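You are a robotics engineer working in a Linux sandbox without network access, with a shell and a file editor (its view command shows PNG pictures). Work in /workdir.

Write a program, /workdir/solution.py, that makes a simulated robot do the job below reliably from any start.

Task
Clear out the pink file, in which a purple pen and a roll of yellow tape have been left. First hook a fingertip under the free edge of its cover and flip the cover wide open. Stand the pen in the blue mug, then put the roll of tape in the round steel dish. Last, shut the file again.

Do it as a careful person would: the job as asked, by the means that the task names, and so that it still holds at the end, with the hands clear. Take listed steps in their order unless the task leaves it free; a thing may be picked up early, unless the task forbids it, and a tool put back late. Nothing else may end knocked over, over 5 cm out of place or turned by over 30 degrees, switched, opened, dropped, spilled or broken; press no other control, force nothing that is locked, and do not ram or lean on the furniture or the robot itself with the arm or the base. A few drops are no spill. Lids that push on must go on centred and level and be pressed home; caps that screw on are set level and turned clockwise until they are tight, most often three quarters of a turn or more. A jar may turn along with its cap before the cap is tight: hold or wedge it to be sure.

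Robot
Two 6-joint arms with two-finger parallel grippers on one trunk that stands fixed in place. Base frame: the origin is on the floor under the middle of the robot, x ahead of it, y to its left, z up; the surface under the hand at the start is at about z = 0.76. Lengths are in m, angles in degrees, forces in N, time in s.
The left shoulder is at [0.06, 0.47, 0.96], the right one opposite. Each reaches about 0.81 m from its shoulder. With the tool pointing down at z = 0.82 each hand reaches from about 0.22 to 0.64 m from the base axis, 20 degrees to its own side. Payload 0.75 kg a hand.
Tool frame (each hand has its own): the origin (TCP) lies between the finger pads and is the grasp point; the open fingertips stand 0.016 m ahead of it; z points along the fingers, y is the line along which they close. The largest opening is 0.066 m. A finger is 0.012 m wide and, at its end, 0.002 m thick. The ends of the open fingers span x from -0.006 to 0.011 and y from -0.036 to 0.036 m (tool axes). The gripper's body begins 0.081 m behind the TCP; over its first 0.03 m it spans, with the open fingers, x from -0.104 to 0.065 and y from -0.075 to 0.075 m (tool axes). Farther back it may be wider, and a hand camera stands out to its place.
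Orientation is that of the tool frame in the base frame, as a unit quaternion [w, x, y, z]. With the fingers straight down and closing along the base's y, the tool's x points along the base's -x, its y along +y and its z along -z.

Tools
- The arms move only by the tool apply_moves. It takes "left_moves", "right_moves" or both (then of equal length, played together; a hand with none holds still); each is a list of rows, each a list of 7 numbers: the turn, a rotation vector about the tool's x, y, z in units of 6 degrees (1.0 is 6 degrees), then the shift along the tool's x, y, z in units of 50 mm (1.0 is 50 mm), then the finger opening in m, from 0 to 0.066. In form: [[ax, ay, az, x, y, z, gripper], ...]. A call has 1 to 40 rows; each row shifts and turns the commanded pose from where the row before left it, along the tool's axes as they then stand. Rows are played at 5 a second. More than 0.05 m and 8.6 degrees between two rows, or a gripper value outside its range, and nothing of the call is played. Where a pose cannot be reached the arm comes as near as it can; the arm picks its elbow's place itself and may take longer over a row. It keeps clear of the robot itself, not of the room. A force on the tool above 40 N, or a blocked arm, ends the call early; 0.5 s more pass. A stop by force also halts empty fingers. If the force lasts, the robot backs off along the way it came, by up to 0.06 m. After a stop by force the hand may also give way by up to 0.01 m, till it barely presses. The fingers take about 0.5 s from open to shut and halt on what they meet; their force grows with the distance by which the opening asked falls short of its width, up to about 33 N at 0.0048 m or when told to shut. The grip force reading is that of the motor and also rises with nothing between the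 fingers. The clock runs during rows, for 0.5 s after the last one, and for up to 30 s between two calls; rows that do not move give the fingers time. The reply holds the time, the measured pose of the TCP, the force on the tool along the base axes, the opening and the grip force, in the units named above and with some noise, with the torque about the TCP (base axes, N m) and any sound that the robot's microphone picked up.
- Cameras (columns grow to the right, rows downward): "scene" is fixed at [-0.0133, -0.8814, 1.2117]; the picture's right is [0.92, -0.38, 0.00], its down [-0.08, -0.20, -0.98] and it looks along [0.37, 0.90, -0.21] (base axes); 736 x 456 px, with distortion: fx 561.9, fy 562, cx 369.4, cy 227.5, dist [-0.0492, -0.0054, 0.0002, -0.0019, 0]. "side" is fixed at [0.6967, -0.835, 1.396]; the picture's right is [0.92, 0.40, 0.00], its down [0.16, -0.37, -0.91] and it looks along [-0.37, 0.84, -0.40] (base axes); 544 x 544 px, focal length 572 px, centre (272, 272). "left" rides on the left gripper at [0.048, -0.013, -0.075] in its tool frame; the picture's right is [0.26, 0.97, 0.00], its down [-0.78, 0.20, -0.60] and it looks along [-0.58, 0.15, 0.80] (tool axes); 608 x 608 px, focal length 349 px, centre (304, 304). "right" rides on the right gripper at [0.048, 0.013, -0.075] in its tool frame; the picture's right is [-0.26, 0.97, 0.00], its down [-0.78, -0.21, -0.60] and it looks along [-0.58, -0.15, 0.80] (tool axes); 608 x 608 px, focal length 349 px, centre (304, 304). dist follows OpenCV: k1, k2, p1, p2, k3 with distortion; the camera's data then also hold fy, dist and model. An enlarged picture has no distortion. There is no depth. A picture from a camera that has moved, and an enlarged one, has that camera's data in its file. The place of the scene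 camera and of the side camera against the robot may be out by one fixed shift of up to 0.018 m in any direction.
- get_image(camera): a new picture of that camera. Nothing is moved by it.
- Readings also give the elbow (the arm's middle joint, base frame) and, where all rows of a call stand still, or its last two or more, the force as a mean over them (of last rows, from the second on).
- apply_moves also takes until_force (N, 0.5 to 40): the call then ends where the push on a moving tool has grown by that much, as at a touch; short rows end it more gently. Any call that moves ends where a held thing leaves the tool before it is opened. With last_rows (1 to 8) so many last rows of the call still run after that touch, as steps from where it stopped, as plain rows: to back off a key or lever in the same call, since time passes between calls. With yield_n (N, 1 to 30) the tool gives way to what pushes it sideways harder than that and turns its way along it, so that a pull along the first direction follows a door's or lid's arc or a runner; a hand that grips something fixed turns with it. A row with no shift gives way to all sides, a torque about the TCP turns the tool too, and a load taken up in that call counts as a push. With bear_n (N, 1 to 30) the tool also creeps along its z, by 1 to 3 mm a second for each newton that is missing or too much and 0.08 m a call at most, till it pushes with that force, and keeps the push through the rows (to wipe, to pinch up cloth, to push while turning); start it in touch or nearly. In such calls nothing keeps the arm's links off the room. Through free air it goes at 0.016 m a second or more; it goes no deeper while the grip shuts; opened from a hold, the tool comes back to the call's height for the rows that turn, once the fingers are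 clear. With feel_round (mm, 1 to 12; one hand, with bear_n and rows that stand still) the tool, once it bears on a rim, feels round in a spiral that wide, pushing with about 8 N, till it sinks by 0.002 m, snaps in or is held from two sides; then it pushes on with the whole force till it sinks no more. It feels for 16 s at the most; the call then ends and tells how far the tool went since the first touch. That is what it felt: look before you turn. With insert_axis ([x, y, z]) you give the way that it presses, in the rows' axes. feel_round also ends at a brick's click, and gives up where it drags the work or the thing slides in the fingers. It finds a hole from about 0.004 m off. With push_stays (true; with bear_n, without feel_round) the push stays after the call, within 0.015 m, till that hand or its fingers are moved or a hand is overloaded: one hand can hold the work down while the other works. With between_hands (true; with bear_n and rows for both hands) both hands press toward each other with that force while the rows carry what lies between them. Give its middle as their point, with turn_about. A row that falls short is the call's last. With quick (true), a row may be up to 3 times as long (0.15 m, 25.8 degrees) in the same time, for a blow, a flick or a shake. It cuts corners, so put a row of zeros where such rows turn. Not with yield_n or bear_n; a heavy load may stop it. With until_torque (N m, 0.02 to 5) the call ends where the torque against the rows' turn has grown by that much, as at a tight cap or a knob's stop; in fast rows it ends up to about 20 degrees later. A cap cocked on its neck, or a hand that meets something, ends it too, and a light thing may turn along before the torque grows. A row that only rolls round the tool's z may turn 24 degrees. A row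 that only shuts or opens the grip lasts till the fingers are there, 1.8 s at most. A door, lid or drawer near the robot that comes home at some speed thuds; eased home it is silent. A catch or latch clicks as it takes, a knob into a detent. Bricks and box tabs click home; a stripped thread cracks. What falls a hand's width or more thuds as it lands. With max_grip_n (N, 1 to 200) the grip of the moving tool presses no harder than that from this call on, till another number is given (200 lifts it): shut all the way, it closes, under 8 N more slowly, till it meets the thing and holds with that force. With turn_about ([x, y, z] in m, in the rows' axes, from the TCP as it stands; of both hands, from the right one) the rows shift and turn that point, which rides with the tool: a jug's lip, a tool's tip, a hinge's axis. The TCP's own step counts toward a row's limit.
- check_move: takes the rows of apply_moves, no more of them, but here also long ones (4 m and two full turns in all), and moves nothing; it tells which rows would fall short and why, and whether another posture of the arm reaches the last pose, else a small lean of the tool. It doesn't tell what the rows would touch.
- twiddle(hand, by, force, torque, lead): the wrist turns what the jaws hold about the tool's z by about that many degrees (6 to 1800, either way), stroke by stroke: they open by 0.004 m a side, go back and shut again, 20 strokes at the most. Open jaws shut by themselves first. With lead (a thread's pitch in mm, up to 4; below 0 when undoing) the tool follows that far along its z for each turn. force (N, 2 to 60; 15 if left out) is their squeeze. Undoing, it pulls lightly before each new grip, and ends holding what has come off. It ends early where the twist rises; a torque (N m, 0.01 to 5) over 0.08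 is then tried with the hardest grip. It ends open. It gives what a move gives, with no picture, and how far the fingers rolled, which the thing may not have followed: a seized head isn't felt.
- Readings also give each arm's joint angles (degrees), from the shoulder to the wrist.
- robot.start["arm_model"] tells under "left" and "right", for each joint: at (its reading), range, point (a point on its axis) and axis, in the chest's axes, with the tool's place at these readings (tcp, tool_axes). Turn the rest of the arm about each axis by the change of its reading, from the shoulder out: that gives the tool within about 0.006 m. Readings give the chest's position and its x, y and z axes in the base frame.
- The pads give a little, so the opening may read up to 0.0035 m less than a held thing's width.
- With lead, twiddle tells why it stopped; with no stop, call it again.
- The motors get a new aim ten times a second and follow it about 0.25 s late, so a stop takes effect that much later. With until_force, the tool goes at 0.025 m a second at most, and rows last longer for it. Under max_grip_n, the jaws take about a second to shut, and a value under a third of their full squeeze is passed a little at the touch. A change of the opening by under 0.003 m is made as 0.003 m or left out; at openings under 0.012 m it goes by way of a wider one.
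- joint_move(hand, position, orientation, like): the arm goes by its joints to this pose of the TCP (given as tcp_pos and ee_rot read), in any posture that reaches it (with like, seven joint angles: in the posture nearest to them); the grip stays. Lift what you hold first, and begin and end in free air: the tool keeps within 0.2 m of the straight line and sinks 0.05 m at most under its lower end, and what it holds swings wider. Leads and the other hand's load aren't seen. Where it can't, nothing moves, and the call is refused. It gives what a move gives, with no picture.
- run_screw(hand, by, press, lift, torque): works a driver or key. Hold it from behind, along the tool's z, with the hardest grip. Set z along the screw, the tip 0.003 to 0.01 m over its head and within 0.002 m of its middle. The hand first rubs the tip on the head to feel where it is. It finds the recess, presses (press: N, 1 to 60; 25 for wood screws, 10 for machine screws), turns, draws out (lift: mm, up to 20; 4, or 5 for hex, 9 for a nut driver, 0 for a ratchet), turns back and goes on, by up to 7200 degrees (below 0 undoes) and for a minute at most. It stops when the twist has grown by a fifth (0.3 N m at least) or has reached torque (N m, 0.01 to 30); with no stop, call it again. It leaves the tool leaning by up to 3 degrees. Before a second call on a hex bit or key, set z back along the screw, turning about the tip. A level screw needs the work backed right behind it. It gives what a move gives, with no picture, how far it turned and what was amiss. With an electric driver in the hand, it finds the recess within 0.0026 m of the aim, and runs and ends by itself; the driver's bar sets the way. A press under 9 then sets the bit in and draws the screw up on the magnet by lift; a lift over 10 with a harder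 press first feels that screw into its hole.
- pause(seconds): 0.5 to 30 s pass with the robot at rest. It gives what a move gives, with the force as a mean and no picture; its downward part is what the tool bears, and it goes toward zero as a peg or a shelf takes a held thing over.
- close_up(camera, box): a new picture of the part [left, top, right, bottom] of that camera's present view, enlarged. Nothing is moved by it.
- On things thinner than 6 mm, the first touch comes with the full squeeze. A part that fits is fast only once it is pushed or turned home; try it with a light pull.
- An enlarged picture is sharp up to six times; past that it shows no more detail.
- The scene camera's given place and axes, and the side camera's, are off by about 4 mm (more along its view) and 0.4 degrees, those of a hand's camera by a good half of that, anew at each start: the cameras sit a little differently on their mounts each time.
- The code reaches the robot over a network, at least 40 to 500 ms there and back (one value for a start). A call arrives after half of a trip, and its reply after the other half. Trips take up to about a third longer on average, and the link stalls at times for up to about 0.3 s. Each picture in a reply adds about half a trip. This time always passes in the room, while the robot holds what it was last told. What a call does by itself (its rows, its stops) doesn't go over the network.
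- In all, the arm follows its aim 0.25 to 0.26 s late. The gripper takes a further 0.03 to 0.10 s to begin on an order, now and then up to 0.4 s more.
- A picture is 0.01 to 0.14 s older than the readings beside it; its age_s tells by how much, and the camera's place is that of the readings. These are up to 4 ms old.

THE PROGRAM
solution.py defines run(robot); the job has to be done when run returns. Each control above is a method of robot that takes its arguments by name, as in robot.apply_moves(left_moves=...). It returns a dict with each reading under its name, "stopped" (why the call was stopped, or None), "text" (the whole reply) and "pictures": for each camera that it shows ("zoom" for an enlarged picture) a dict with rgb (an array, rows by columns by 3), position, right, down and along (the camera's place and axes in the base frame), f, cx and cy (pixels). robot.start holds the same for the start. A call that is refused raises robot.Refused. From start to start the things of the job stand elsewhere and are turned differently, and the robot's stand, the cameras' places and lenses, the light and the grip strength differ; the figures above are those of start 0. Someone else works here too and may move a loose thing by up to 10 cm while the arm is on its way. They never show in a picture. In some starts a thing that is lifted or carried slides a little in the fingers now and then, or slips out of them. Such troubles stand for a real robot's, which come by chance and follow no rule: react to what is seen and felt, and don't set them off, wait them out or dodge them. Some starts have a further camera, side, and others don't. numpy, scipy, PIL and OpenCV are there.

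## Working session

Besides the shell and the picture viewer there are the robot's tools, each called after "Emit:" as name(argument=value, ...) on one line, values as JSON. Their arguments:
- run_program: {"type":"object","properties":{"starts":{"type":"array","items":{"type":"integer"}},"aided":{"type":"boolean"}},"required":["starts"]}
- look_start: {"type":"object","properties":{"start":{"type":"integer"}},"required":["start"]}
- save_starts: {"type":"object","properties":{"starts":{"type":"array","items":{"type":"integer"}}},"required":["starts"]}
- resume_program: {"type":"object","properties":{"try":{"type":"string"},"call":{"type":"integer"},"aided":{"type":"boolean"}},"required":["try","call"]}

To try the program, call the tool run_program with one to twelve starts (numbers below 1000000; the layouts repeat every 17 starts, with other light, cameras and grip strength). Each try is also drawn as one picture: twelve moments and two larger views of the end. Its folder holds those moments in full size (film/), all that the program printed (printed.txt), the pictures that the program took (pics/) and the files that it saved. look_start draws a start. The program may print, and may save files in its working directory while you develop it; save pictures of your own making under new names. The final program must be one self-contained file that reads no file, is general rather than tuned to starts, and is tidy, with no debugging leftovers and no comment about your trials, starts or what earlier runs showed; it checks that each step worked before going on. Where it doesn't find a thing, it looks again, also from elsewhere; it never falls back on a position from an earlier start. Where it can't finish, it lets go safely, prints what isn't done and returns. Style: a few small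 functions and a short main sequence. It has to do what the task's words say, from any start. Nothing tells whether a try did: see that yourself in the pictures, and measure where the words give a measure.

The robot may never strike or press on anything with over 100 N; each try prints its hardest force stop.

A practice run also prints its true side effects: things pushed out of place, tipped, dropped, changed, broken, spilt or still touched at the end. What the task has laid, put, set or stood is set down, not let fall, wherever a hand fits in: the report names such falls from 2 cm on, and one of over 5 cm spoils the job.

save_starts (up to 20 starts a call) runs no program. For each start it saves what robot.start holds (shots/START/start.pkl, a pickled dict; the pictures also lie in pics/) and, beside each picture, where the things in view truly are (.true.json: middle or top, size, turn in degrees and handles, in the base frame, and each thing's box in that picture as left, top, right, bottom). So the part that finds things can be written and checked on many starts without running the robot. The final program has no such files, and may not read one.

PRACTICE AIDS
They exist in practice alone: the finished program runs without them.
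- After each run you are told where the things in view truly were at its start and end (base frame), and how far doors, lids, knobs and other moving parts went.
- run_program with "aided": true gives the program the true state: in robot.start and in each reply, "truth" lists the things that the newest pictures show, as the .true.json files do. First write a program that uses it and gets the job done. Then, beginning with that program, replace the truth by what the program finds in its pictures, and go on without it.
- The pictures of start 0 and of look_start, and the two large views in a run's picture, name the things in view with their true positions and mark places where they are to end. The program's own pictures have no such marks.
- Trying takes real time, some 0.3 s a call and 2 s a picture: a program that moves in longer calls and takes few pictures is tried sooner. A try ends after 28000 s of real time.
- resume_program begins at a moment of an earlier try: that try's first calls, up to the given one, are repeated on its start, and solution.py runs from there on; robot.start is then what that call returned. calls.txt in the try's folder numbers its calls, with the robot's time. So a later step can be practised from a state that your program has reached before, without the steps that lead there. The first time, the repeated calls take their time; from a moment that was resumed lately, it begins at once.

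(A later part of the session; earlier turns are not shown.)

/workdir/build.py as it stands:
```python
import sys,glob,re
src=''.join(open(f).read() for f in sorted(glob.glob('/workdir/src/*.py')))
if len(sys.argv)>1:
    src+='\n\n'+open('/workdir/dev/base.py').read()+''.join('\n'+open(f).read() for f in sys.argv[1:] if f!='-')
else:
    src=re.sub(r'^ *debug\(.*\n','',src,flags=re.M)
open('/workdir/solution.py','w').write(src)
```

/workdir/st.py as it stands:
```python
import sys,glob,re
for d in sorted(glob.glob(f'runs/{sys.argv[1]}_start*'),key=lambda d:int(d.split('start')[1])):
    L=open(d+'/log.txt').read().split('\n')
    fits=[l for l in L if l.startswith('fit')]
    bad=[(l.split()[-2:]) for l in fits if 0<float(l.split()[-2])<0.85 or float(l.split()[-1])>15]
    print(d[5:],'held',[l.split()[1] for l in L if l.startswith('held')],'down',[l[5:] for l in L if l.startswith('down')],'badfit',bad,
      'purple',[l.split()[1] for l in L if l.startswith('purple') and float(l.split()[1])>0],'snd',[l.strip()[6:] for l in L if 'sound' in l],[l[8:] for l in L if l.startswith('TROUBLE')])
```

View /workdir/v/m.jpg

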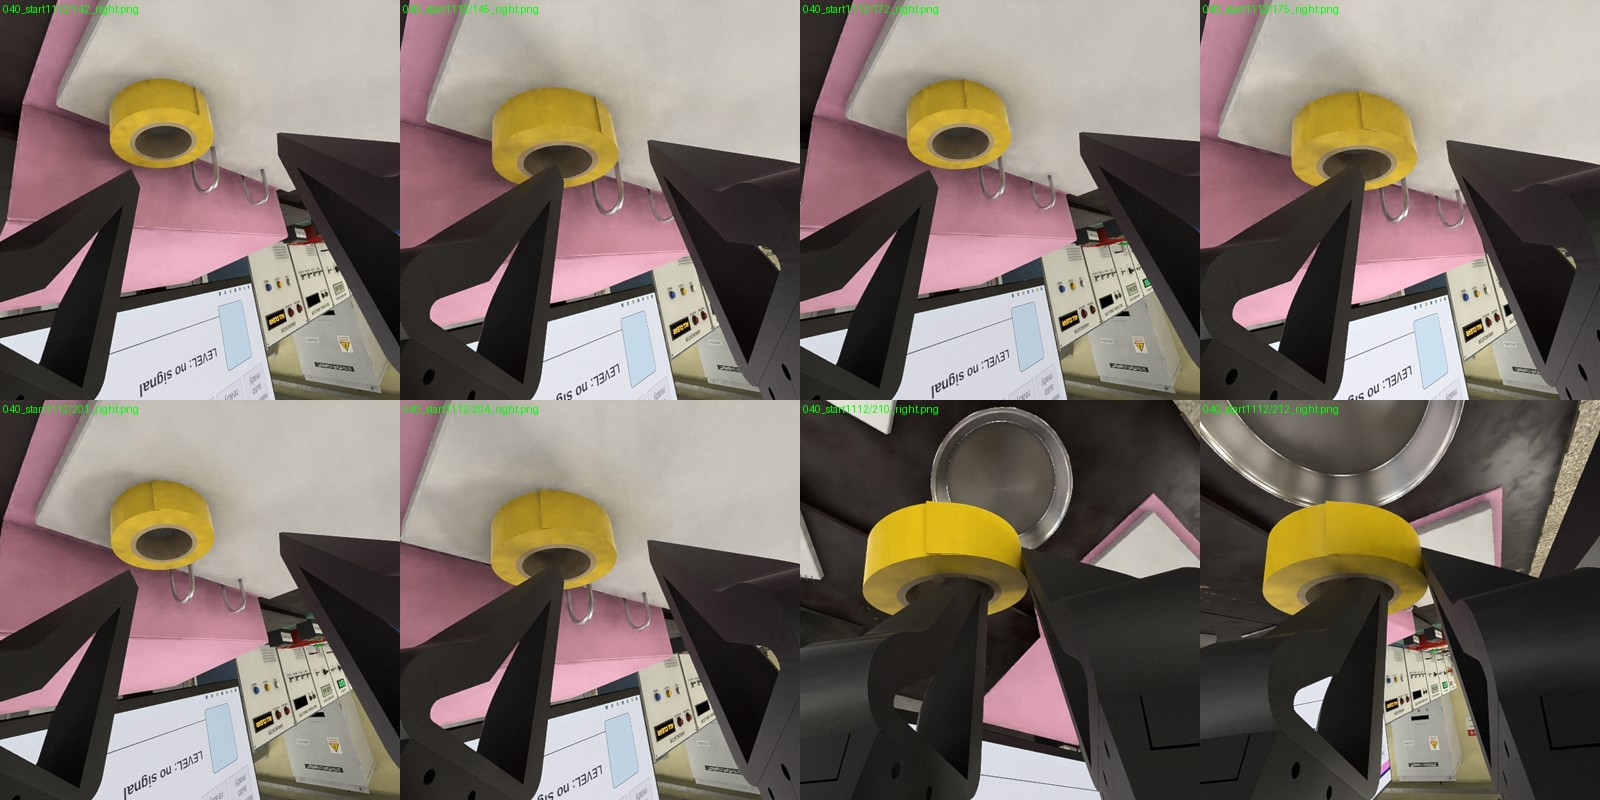

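```bash
cd /workdir && python3 build.py - && echo built
```

```text
built
```

Emit:
run_program(starts=[1112], aided=true)

```text
start 1112: the program ran to its end; ended at 294 s after 153 calls; force stops 0; side effects: none; picture: runs/041_start1112/film.png
truly, at the start (base frame, m): file cover middle [0.371, 0.2, 0.807], turned to -14.5 degrees (shut -15.0, open 170.0); mug blue top [0.345, 0.544, 0.767], turned -159.0 degrees; insulating tape middle [0.435, 0.105, 0.785], turned -90.0 degrees; parts dish top [0.355, -0.119, 0.774], turned -1.0 degrees; spiral notebook middle [0.31, -0.36, 0.765], turned 6.0 degrees; mug middle [0.328, 0.538, 0.807], turned -159.0 degrees; lever arch file middle [0.37, 0.2, 0.797], turned -180.0 degrees
truly, at the end (base frame, m): file cover middle [0.374, 0.203, 0.807], turned to -14.5 degrees (shut -15.0, open 170.0); pen middle [0.343, 0.552, 0.825], turned -68.0 degrees; mug blue top [0.345, 0.544, 0.767], turned -159.0 degrees; insulating tape middle [0.358, -0.121, 0.783], turned -68.0 degrees; parts dish top [0.355, -0.119, 0.774], turned -1.0 degrees; mug middle [0.328, 0.538, 0.807], turned -159.0 degrees; spiral notebook middle [0.31, -0.36, 0.765], turned 6.0 degrees
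truly, parts that move: file cover turns from -15 (shut) to 170 (open) degrees: -14.5 at the start, -14.5 to 170 on the way, -14.5 at the end; left monitor power button slides from 0 (shut) to 2 (open) mm: -0 at the start, -0 to -0 on the way, -0 at the end
All done.
```

```bash
cd /workdir && python3 build.py && cmp solution.py solution_v2_final.py && echo restored; python3 st.py 041; grep -n "tape\|^grip\|^held\|^settle\|^sits" runs/041_start1112/log.txt | tail -32 | cut -c1-200; grep -h "^grip" runs/037_start10{10,27,44,61,13,12,14}/log.txt | awk 'NR%6==0' | cut -c1-160
```

```text
restored
041_start1112 held ['11.5', '11.5', '11.5', '18.0', '18.0', '16.6'] down ['[ 1.5 -2.2  1.4]', '[ 1.4 -0.4  2.7]'] badfit [] purple ['0.1'] snd [] []
85:settle [ 2.  -0.5  0.8] [ 0.  -0.3  0.8  0.9 -0.7 -1. ]
86:settle [-1.8  0.8 -0.7] [ 0.  -0.2  0.3  1.2 -0.8 -1.4]
88:sits [0.0, 0.44, 0.56, 0.0]
89:settle [-4.4  2.  -5.4] [ 0.  -0.5 -0.7 -0.3  0.3  0.3]
90:settle [1.3 0.5 0.9] [ 0.  -0.1  0.6  1.4 -0.6 -1.9]
92:held 11.5 17.6
94:held 11.5 17.6
102:held 11.5 17.5
104:sits [0.0, 0.44, 0.63, 0.0]
139:see tape [438. 109. 776.] 0.0
140:grip [418.2 122.6 796.3] 56.86 35.0 [59.2 62.  45.6 -3.9 39.9  5.6]
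145:see tape [439. 111. 776.] 0.0
146:grip [419.2 124.6 796.3] 56.89 35.0 [59.3 62.7 44.3 -3.8 40.7  5.6]
151:see tape [439. 110. 776.] 0.0
152:grip [419.2 123.6 796.3] 56.84 35.0 [59.3 62.3 44.8 -3.9 40.5  5.6]
153:settle [-1.1 -1.6 -4.4] [ 0.2 -0.  -0.8 -0.9  0.6  0.3]
154:settle [0.7 1.5 3.4] [ 0.1  0.   0.6 -0.4 -0.4  0. ]
155:settle [-0.6 -0.6 -0.7] [ 0.1  0.1 -0.3 -0.4  0.1 -0.2]
157:sits 0.75
158:settle [-0.4 -1.4 -3.6] [ 0.1 -0.1 -0.4 -0.5  0.2 -0.2]
159:settle [ 0.1 -0.1  0.9] [ 0.1 -0.1  0.5 -0.7 -0.7 -0. ]
160:held 18.0 19.5
161:   truth insulating tape [399.  48. 898.] -93.0 0 tcp right [384.6  65.3 906.9] t 190.2
162:held 18.0 19.1
163:   truth insulating tape [ 352. -155.  988.] -96.0 26 tcp right [ 343.9 -134.1  994.8] t 192.4
169:   truth insulating tape [ 356. -120.  907.] -67.0 7 tcp right [ 336.8 -112.5  915.5] t 196.7
170:held 16.6 19.6
172:sits 0.71
173:   truth insulating tape [ 358. -120.  808.] -67.0 7 tcp right [ 338.2 -111.9  817.6] t 199.1
174:   truth insulating tape [ 358. -120.  787.] -68.0 7 tcp right [ 338.9 -111.6  797. ] t 200.7
176:   truth insulating tape [ 358. -120.  783.] -68.0 0 tcp right [ 338.5 -112.2  795.9] t 202.4
184:DONE put the tape in the dish [373.7 205.7  -1. ]
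grip [420.2 125.6 796.3] 56.86 35.0 [59.3 62.7 44.  -4.2 40.9  5.9]
grip [419.2 127.5 796.3] 57.02 35.0 [59.5 63.2 43.  -4.3 41.6  5.7]
grip [417.2 125.5 796.3] 57.05 35.0 [59.7 62.6 44.5 -4.3 40.9  5.7]
grip [418.2 125.6 796.3] 56.99 35.0 [59.4 62.6 44.3 -4.2 40.8  5.5]
grip [411.2  74.  796.1] 55.03 25.0 [58.1 55.8 54.5 -3.2 44.2 -2.4]
grip [410.4  22.5 795.8] 52.3 15.0 [55.3 52.3 59.  -1.6 51.2  6.6]
grip [ 420.6 -209.1  795.3] 32.79 5.0 [ 36.9  30.2 100.9  -5.4  44.4   4.1]
```

Emit:
run_program(starts=[1047,1048,1049,1050])

```text
start 1047: the program ran to its end; ended at 240 s after 153 calls; force stops 0; side effects: none; picture: runs/042_start1047/film.png
truly, at the start (base frame, m): file cover middle [0.371, 0.15, 0.807], turned to -14.5 degrees (shut -15.0, open 170.0); mug blue top [0.418, 0.441, 0.767], turned -2.0 degrees; insulating tape middle [0.435, 0.055, 0.785], turned -90.0 degrees; parts dish top [0.338, -0.176, 0.774], turned -56.0 degrees; spiral notebook middle [0.31, -0.41, 0.765], turned 6.0 degrees; lever arch file middle [0.37, 0.15, 0.797], turned -180.0 degrees; mug middle [0.436, 0.44, 0.807], turned -2.0 degrees
truly, at the end (base frame, m): file cover middle [0.371, 0.154, 0.807], turned to -14.5 degrees (shut -15.0, open 170.0); pen middle [0.418, 0.449, 0.826], turned -59.0 degrees; mug blue top [0.418, 0.441, 0.767], turned -2.0 degrees; insulating tape middle [0.341, -0.173, 0.783], turned -94.0 degrees; parts dish top [0.338, -0.176, 0.774], turned -56.0 degrees; mug middle [0.436, 0.44, 0.807], turned -2.0 degrees; spiral notebook middle [0.31, -0.41, 0.765], turned 6.0 degrees
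truly, parts that move: file cover turns from -15 (shut) to 170 (open) degrees: -14.5 at the start, -14.5 to 170 on the way, -14.5 at the end; left monitor power button slides from 0 (shut) to 2 (open) mm: -0 at the start, -0 to -0 on the way, -0 at the end
All done.

start 1048: the program ran to its end; ended at 222 s after 157 calls; force stops 0; side effects: none; picture: runs/042_start1048/film.png
truly, at the start (base frame, m): file cover middle [0.371, -0.15, 0.807], turned to -14.5 degrees (shut -15.0, open 170.0); pen middle [0.39, -0.13, 0.781], turned -90.0 degrees; mug blue top [0.365, 0.12, 0.767], turned 63.0 degrees; insulating tape middle [0.435, -0.245, 0.785], turned -90.0 degrees; parts dish top [0.308, -0.435, 0.774], turned 59.0 degrees; steel parts dish middle [0.308, -0.435, 0.781], turned 59.0 degrees; lever arch file middle [0.37, -0.15, 0.797], turned 180.0 degrees; standby battery middle [0.53, 0.39, 0.788], turned -87.0 degrees
truly, at the end (base frame, m): file cover middle [0.37, -0.143, 0.807], turned to -14.5 degrees (shut -15.0, open 170.0); pen middle [0.36, 0.111, 0.825], turned 30.0 degrees; mug blue top [0.365, 0.12, 0.767], turned 63.0 degrees; insulating tape middle [0.313, -0.433, 0.783], turned -115.0 degrees; parts dish top [0.308, -0.435, 0.774], turned 59.0 degrees; steel parts dish middle [0.308, -0.435, 0.781], turned 59.0 degrees; spiral notebook middle [0.31, -0.71, 0.765], turned 6.0 degrees; standby battery middle [0.53, 0.39, 0.788], turned -87.0 degrees
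truly, parts that move: file cover turns from -15 (shut) to 170 (open) degrees: -14.5 at the start, -14.5 to 170 on the way, -14.5 at the end; left monitor power button slides from 0 (shut) to 2 (open) mm: -0 at the start, -0 to -0 on the way, -0 at the end
All done.

start 1049: the program ran to its end; ended at 267 s after 151 calls; force stops 0; side effects: none; picture: runs/042_start1049/film.png
truly, at the start (base frame, m): file cover middle [0.371, 0.15, 0.807], turned to -14.5 degrees (shut -15.0, open 170.0); mug blue top [0.319, 0.403, 0.767], turned -30.0 degrees; insulating tape middle [0.435, 0.055, 0.785], turned -90.0 degrees; parts dish top [0.296, -0.139, 0.774], turned 4.0 degrees; mug middle [0.334, 0.394, 0.807], turned -30.0 degrees; spiral notebook middle [0.31, -0.41, 0.765], turned 6.0 degrees; lever arch file middle [0.37, 0.15, 0.797], turned -180.0 degrees
truly, at the end (base frame, m): file cover middle [0.371, 0.154, 0.807], turned to -14.5 degrees (shut -15.0, open 170.0); pen middle [0.315, 0.411, 0.825], turned -75.0 degrees; mug blue top [0.319, 0.403, 0.767], turned -30.0 degrees; insulating tape middle [0.304, -0.132, 0.783], turned -82.0 degrees; parts dish top [0.296, -0.139, 0.774], turned 4.0 degrees; mug middle [0.334, 0.394, 0.807], turned -30.0 degrees; spiral notebook middle [0.31, -0.41, 0.765], turned 6.0 degrees
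truly, parts that move: file cover turns from -15 (shut) to 170 (open) degrees: -14.5 at the start, -14.5 to 170 on the way, -14.5 at the end; left monitor power button slides from 0 (shut) to 2 (open) mm: -0 at the start, -0 to -0 on the way, -0 at the end
All done.

start 1050: the program ran to its end; ended at 365 s after 203 calls; force stops 0; side effects: none; picture: runs/042_start1050/film.png
truly, at the start (base frame, m): file cover middle [0.371, 0.15, 0.807], turned to -14.5 degrees (shut -15.0, open 170.0); pen middle [0.39, 0.17, 0.781], turned -90.0 degrees; mug blue top [0.362, 0.424, 0.767], turned -92.0 degrees; insulating tape middle [0.435, 0.055, 0.785], turned -90.0 degrees; parts dish top [0.389, -0.171, 0.774], turned -117.0 degrees; spiral notebook middle [0.31, -0.41, 0.765], turned 6.0 degrees; mug middle [0.361, 0.406, 0.807], turned -92.0 degrees
truly, at the end (base frame, m): file cover middle [0.371, 0.153, 0.807], turned to -14.5 degrees (shut -15.0, open 170.0); pen middle [0.356, 0.418, 0.825], turned 79.0 degrees; mug blue top [0.362, 0.424, 0.767], turned -92.0 degrees; insulating tape middle [0.391, -0.169, 0.783], turned -103.0 degrees; parts dish top [0.389, -0.171, 0.774], turned -117.0 degrees; mug middle [0.361, 0.406, 0.807], turned -92.0 degrees; spiral notebook middle [0.31, -0.41, 0.765], turned 6.0 degrees
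truly, parts that move: file cover turns from -15 (shut) to 170 (open) degrees: -14.5 at the start, -14.5 to 170 on the way, -14.5 at the end; left monitor power button slides from 0 (shut) to 2 (open) mm: -0 at the start, -0 to -0 on the way, -0 at the end
Trouble: the left arm was stopped: stopped in row 7 (left hand): the held thing left the tool; the commanded pose is now the measured one.
All done.
```

```bash
cd /workdir && cmp solution.py solution_v2_final.py && echo final; grep -c Trouble runs/03[89]_start*/printed.txt runs/04[02]_start*/printed.txt | grep -v ":0"; grep -H Trouble runs/03[89]_start*/printed.txt runs/04[02]_start*/printed.txt | cut -c1-130; grep -n "debug\|open(\|truth" solution.py; awk 'length>120' solution.py | wc -l
```

```text
final
runs/038_start1019/printed.txt:1
runs/038_start1022/printed.txt:1
runs/038_start1023/printed.txt:1
runs/039_start1030/printed.txt:1
runs/039_start1037/printed.txt:1
runs/040_start1041/printed.txt:1
runs/040_start1112/printed.txt:3
runs/040_start1180/printed.txt:1
runs/042_start1050/printed.txt:1
runs/038_start1019/printed.txt:Trouble: the tape has shifted.
runs/038_start1022/printed.txt:Trouble: the left arm was stopped: stopped in row 7 (left hand): the held thing left the tool; the 
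runs/038_start1023/printed.txt:Trouble: the pen has shifted.
runs/039_start1030/printed.txt:Trouble: the pen is not where it was.
runs/039_start1037/printed.txt:Trouble: the pen has shifted.
runs/040_start1041/printed.txt:Trouble: the pen has shifted.
runs/040_start1112/printed.txt:Trouble: the pen has shifted.
runs/040_start1112/printed.txt:Trouble: the right arm was stopped: stopped in row 6 (right hand): the held thing left the tool; th
runs/040_start1112/printed.txt:Trouble: the right arm was stopped: stopped in row 6 (right hand): the held thing left the tool; th
runs/040_start1180/printed.txt:Trouble: the pen is not where it was.
runs/042_start1050/printed.txt:Trouble: the left arm was stopped: stopped in row 7 (left hand): the held thing left the tool; the 
0
```

View /workdir/runs/042_start1050/film.png

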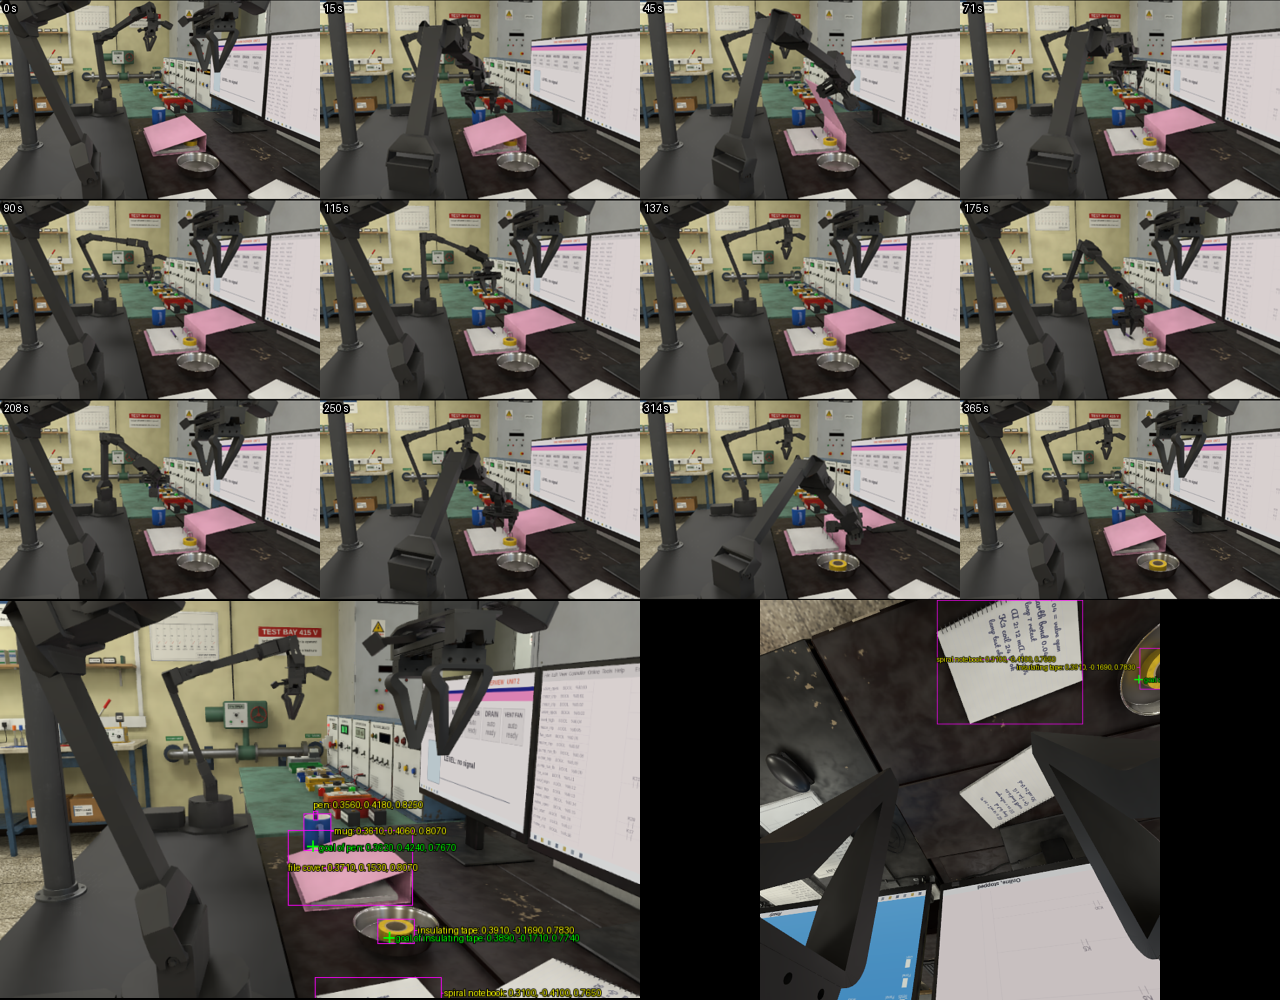

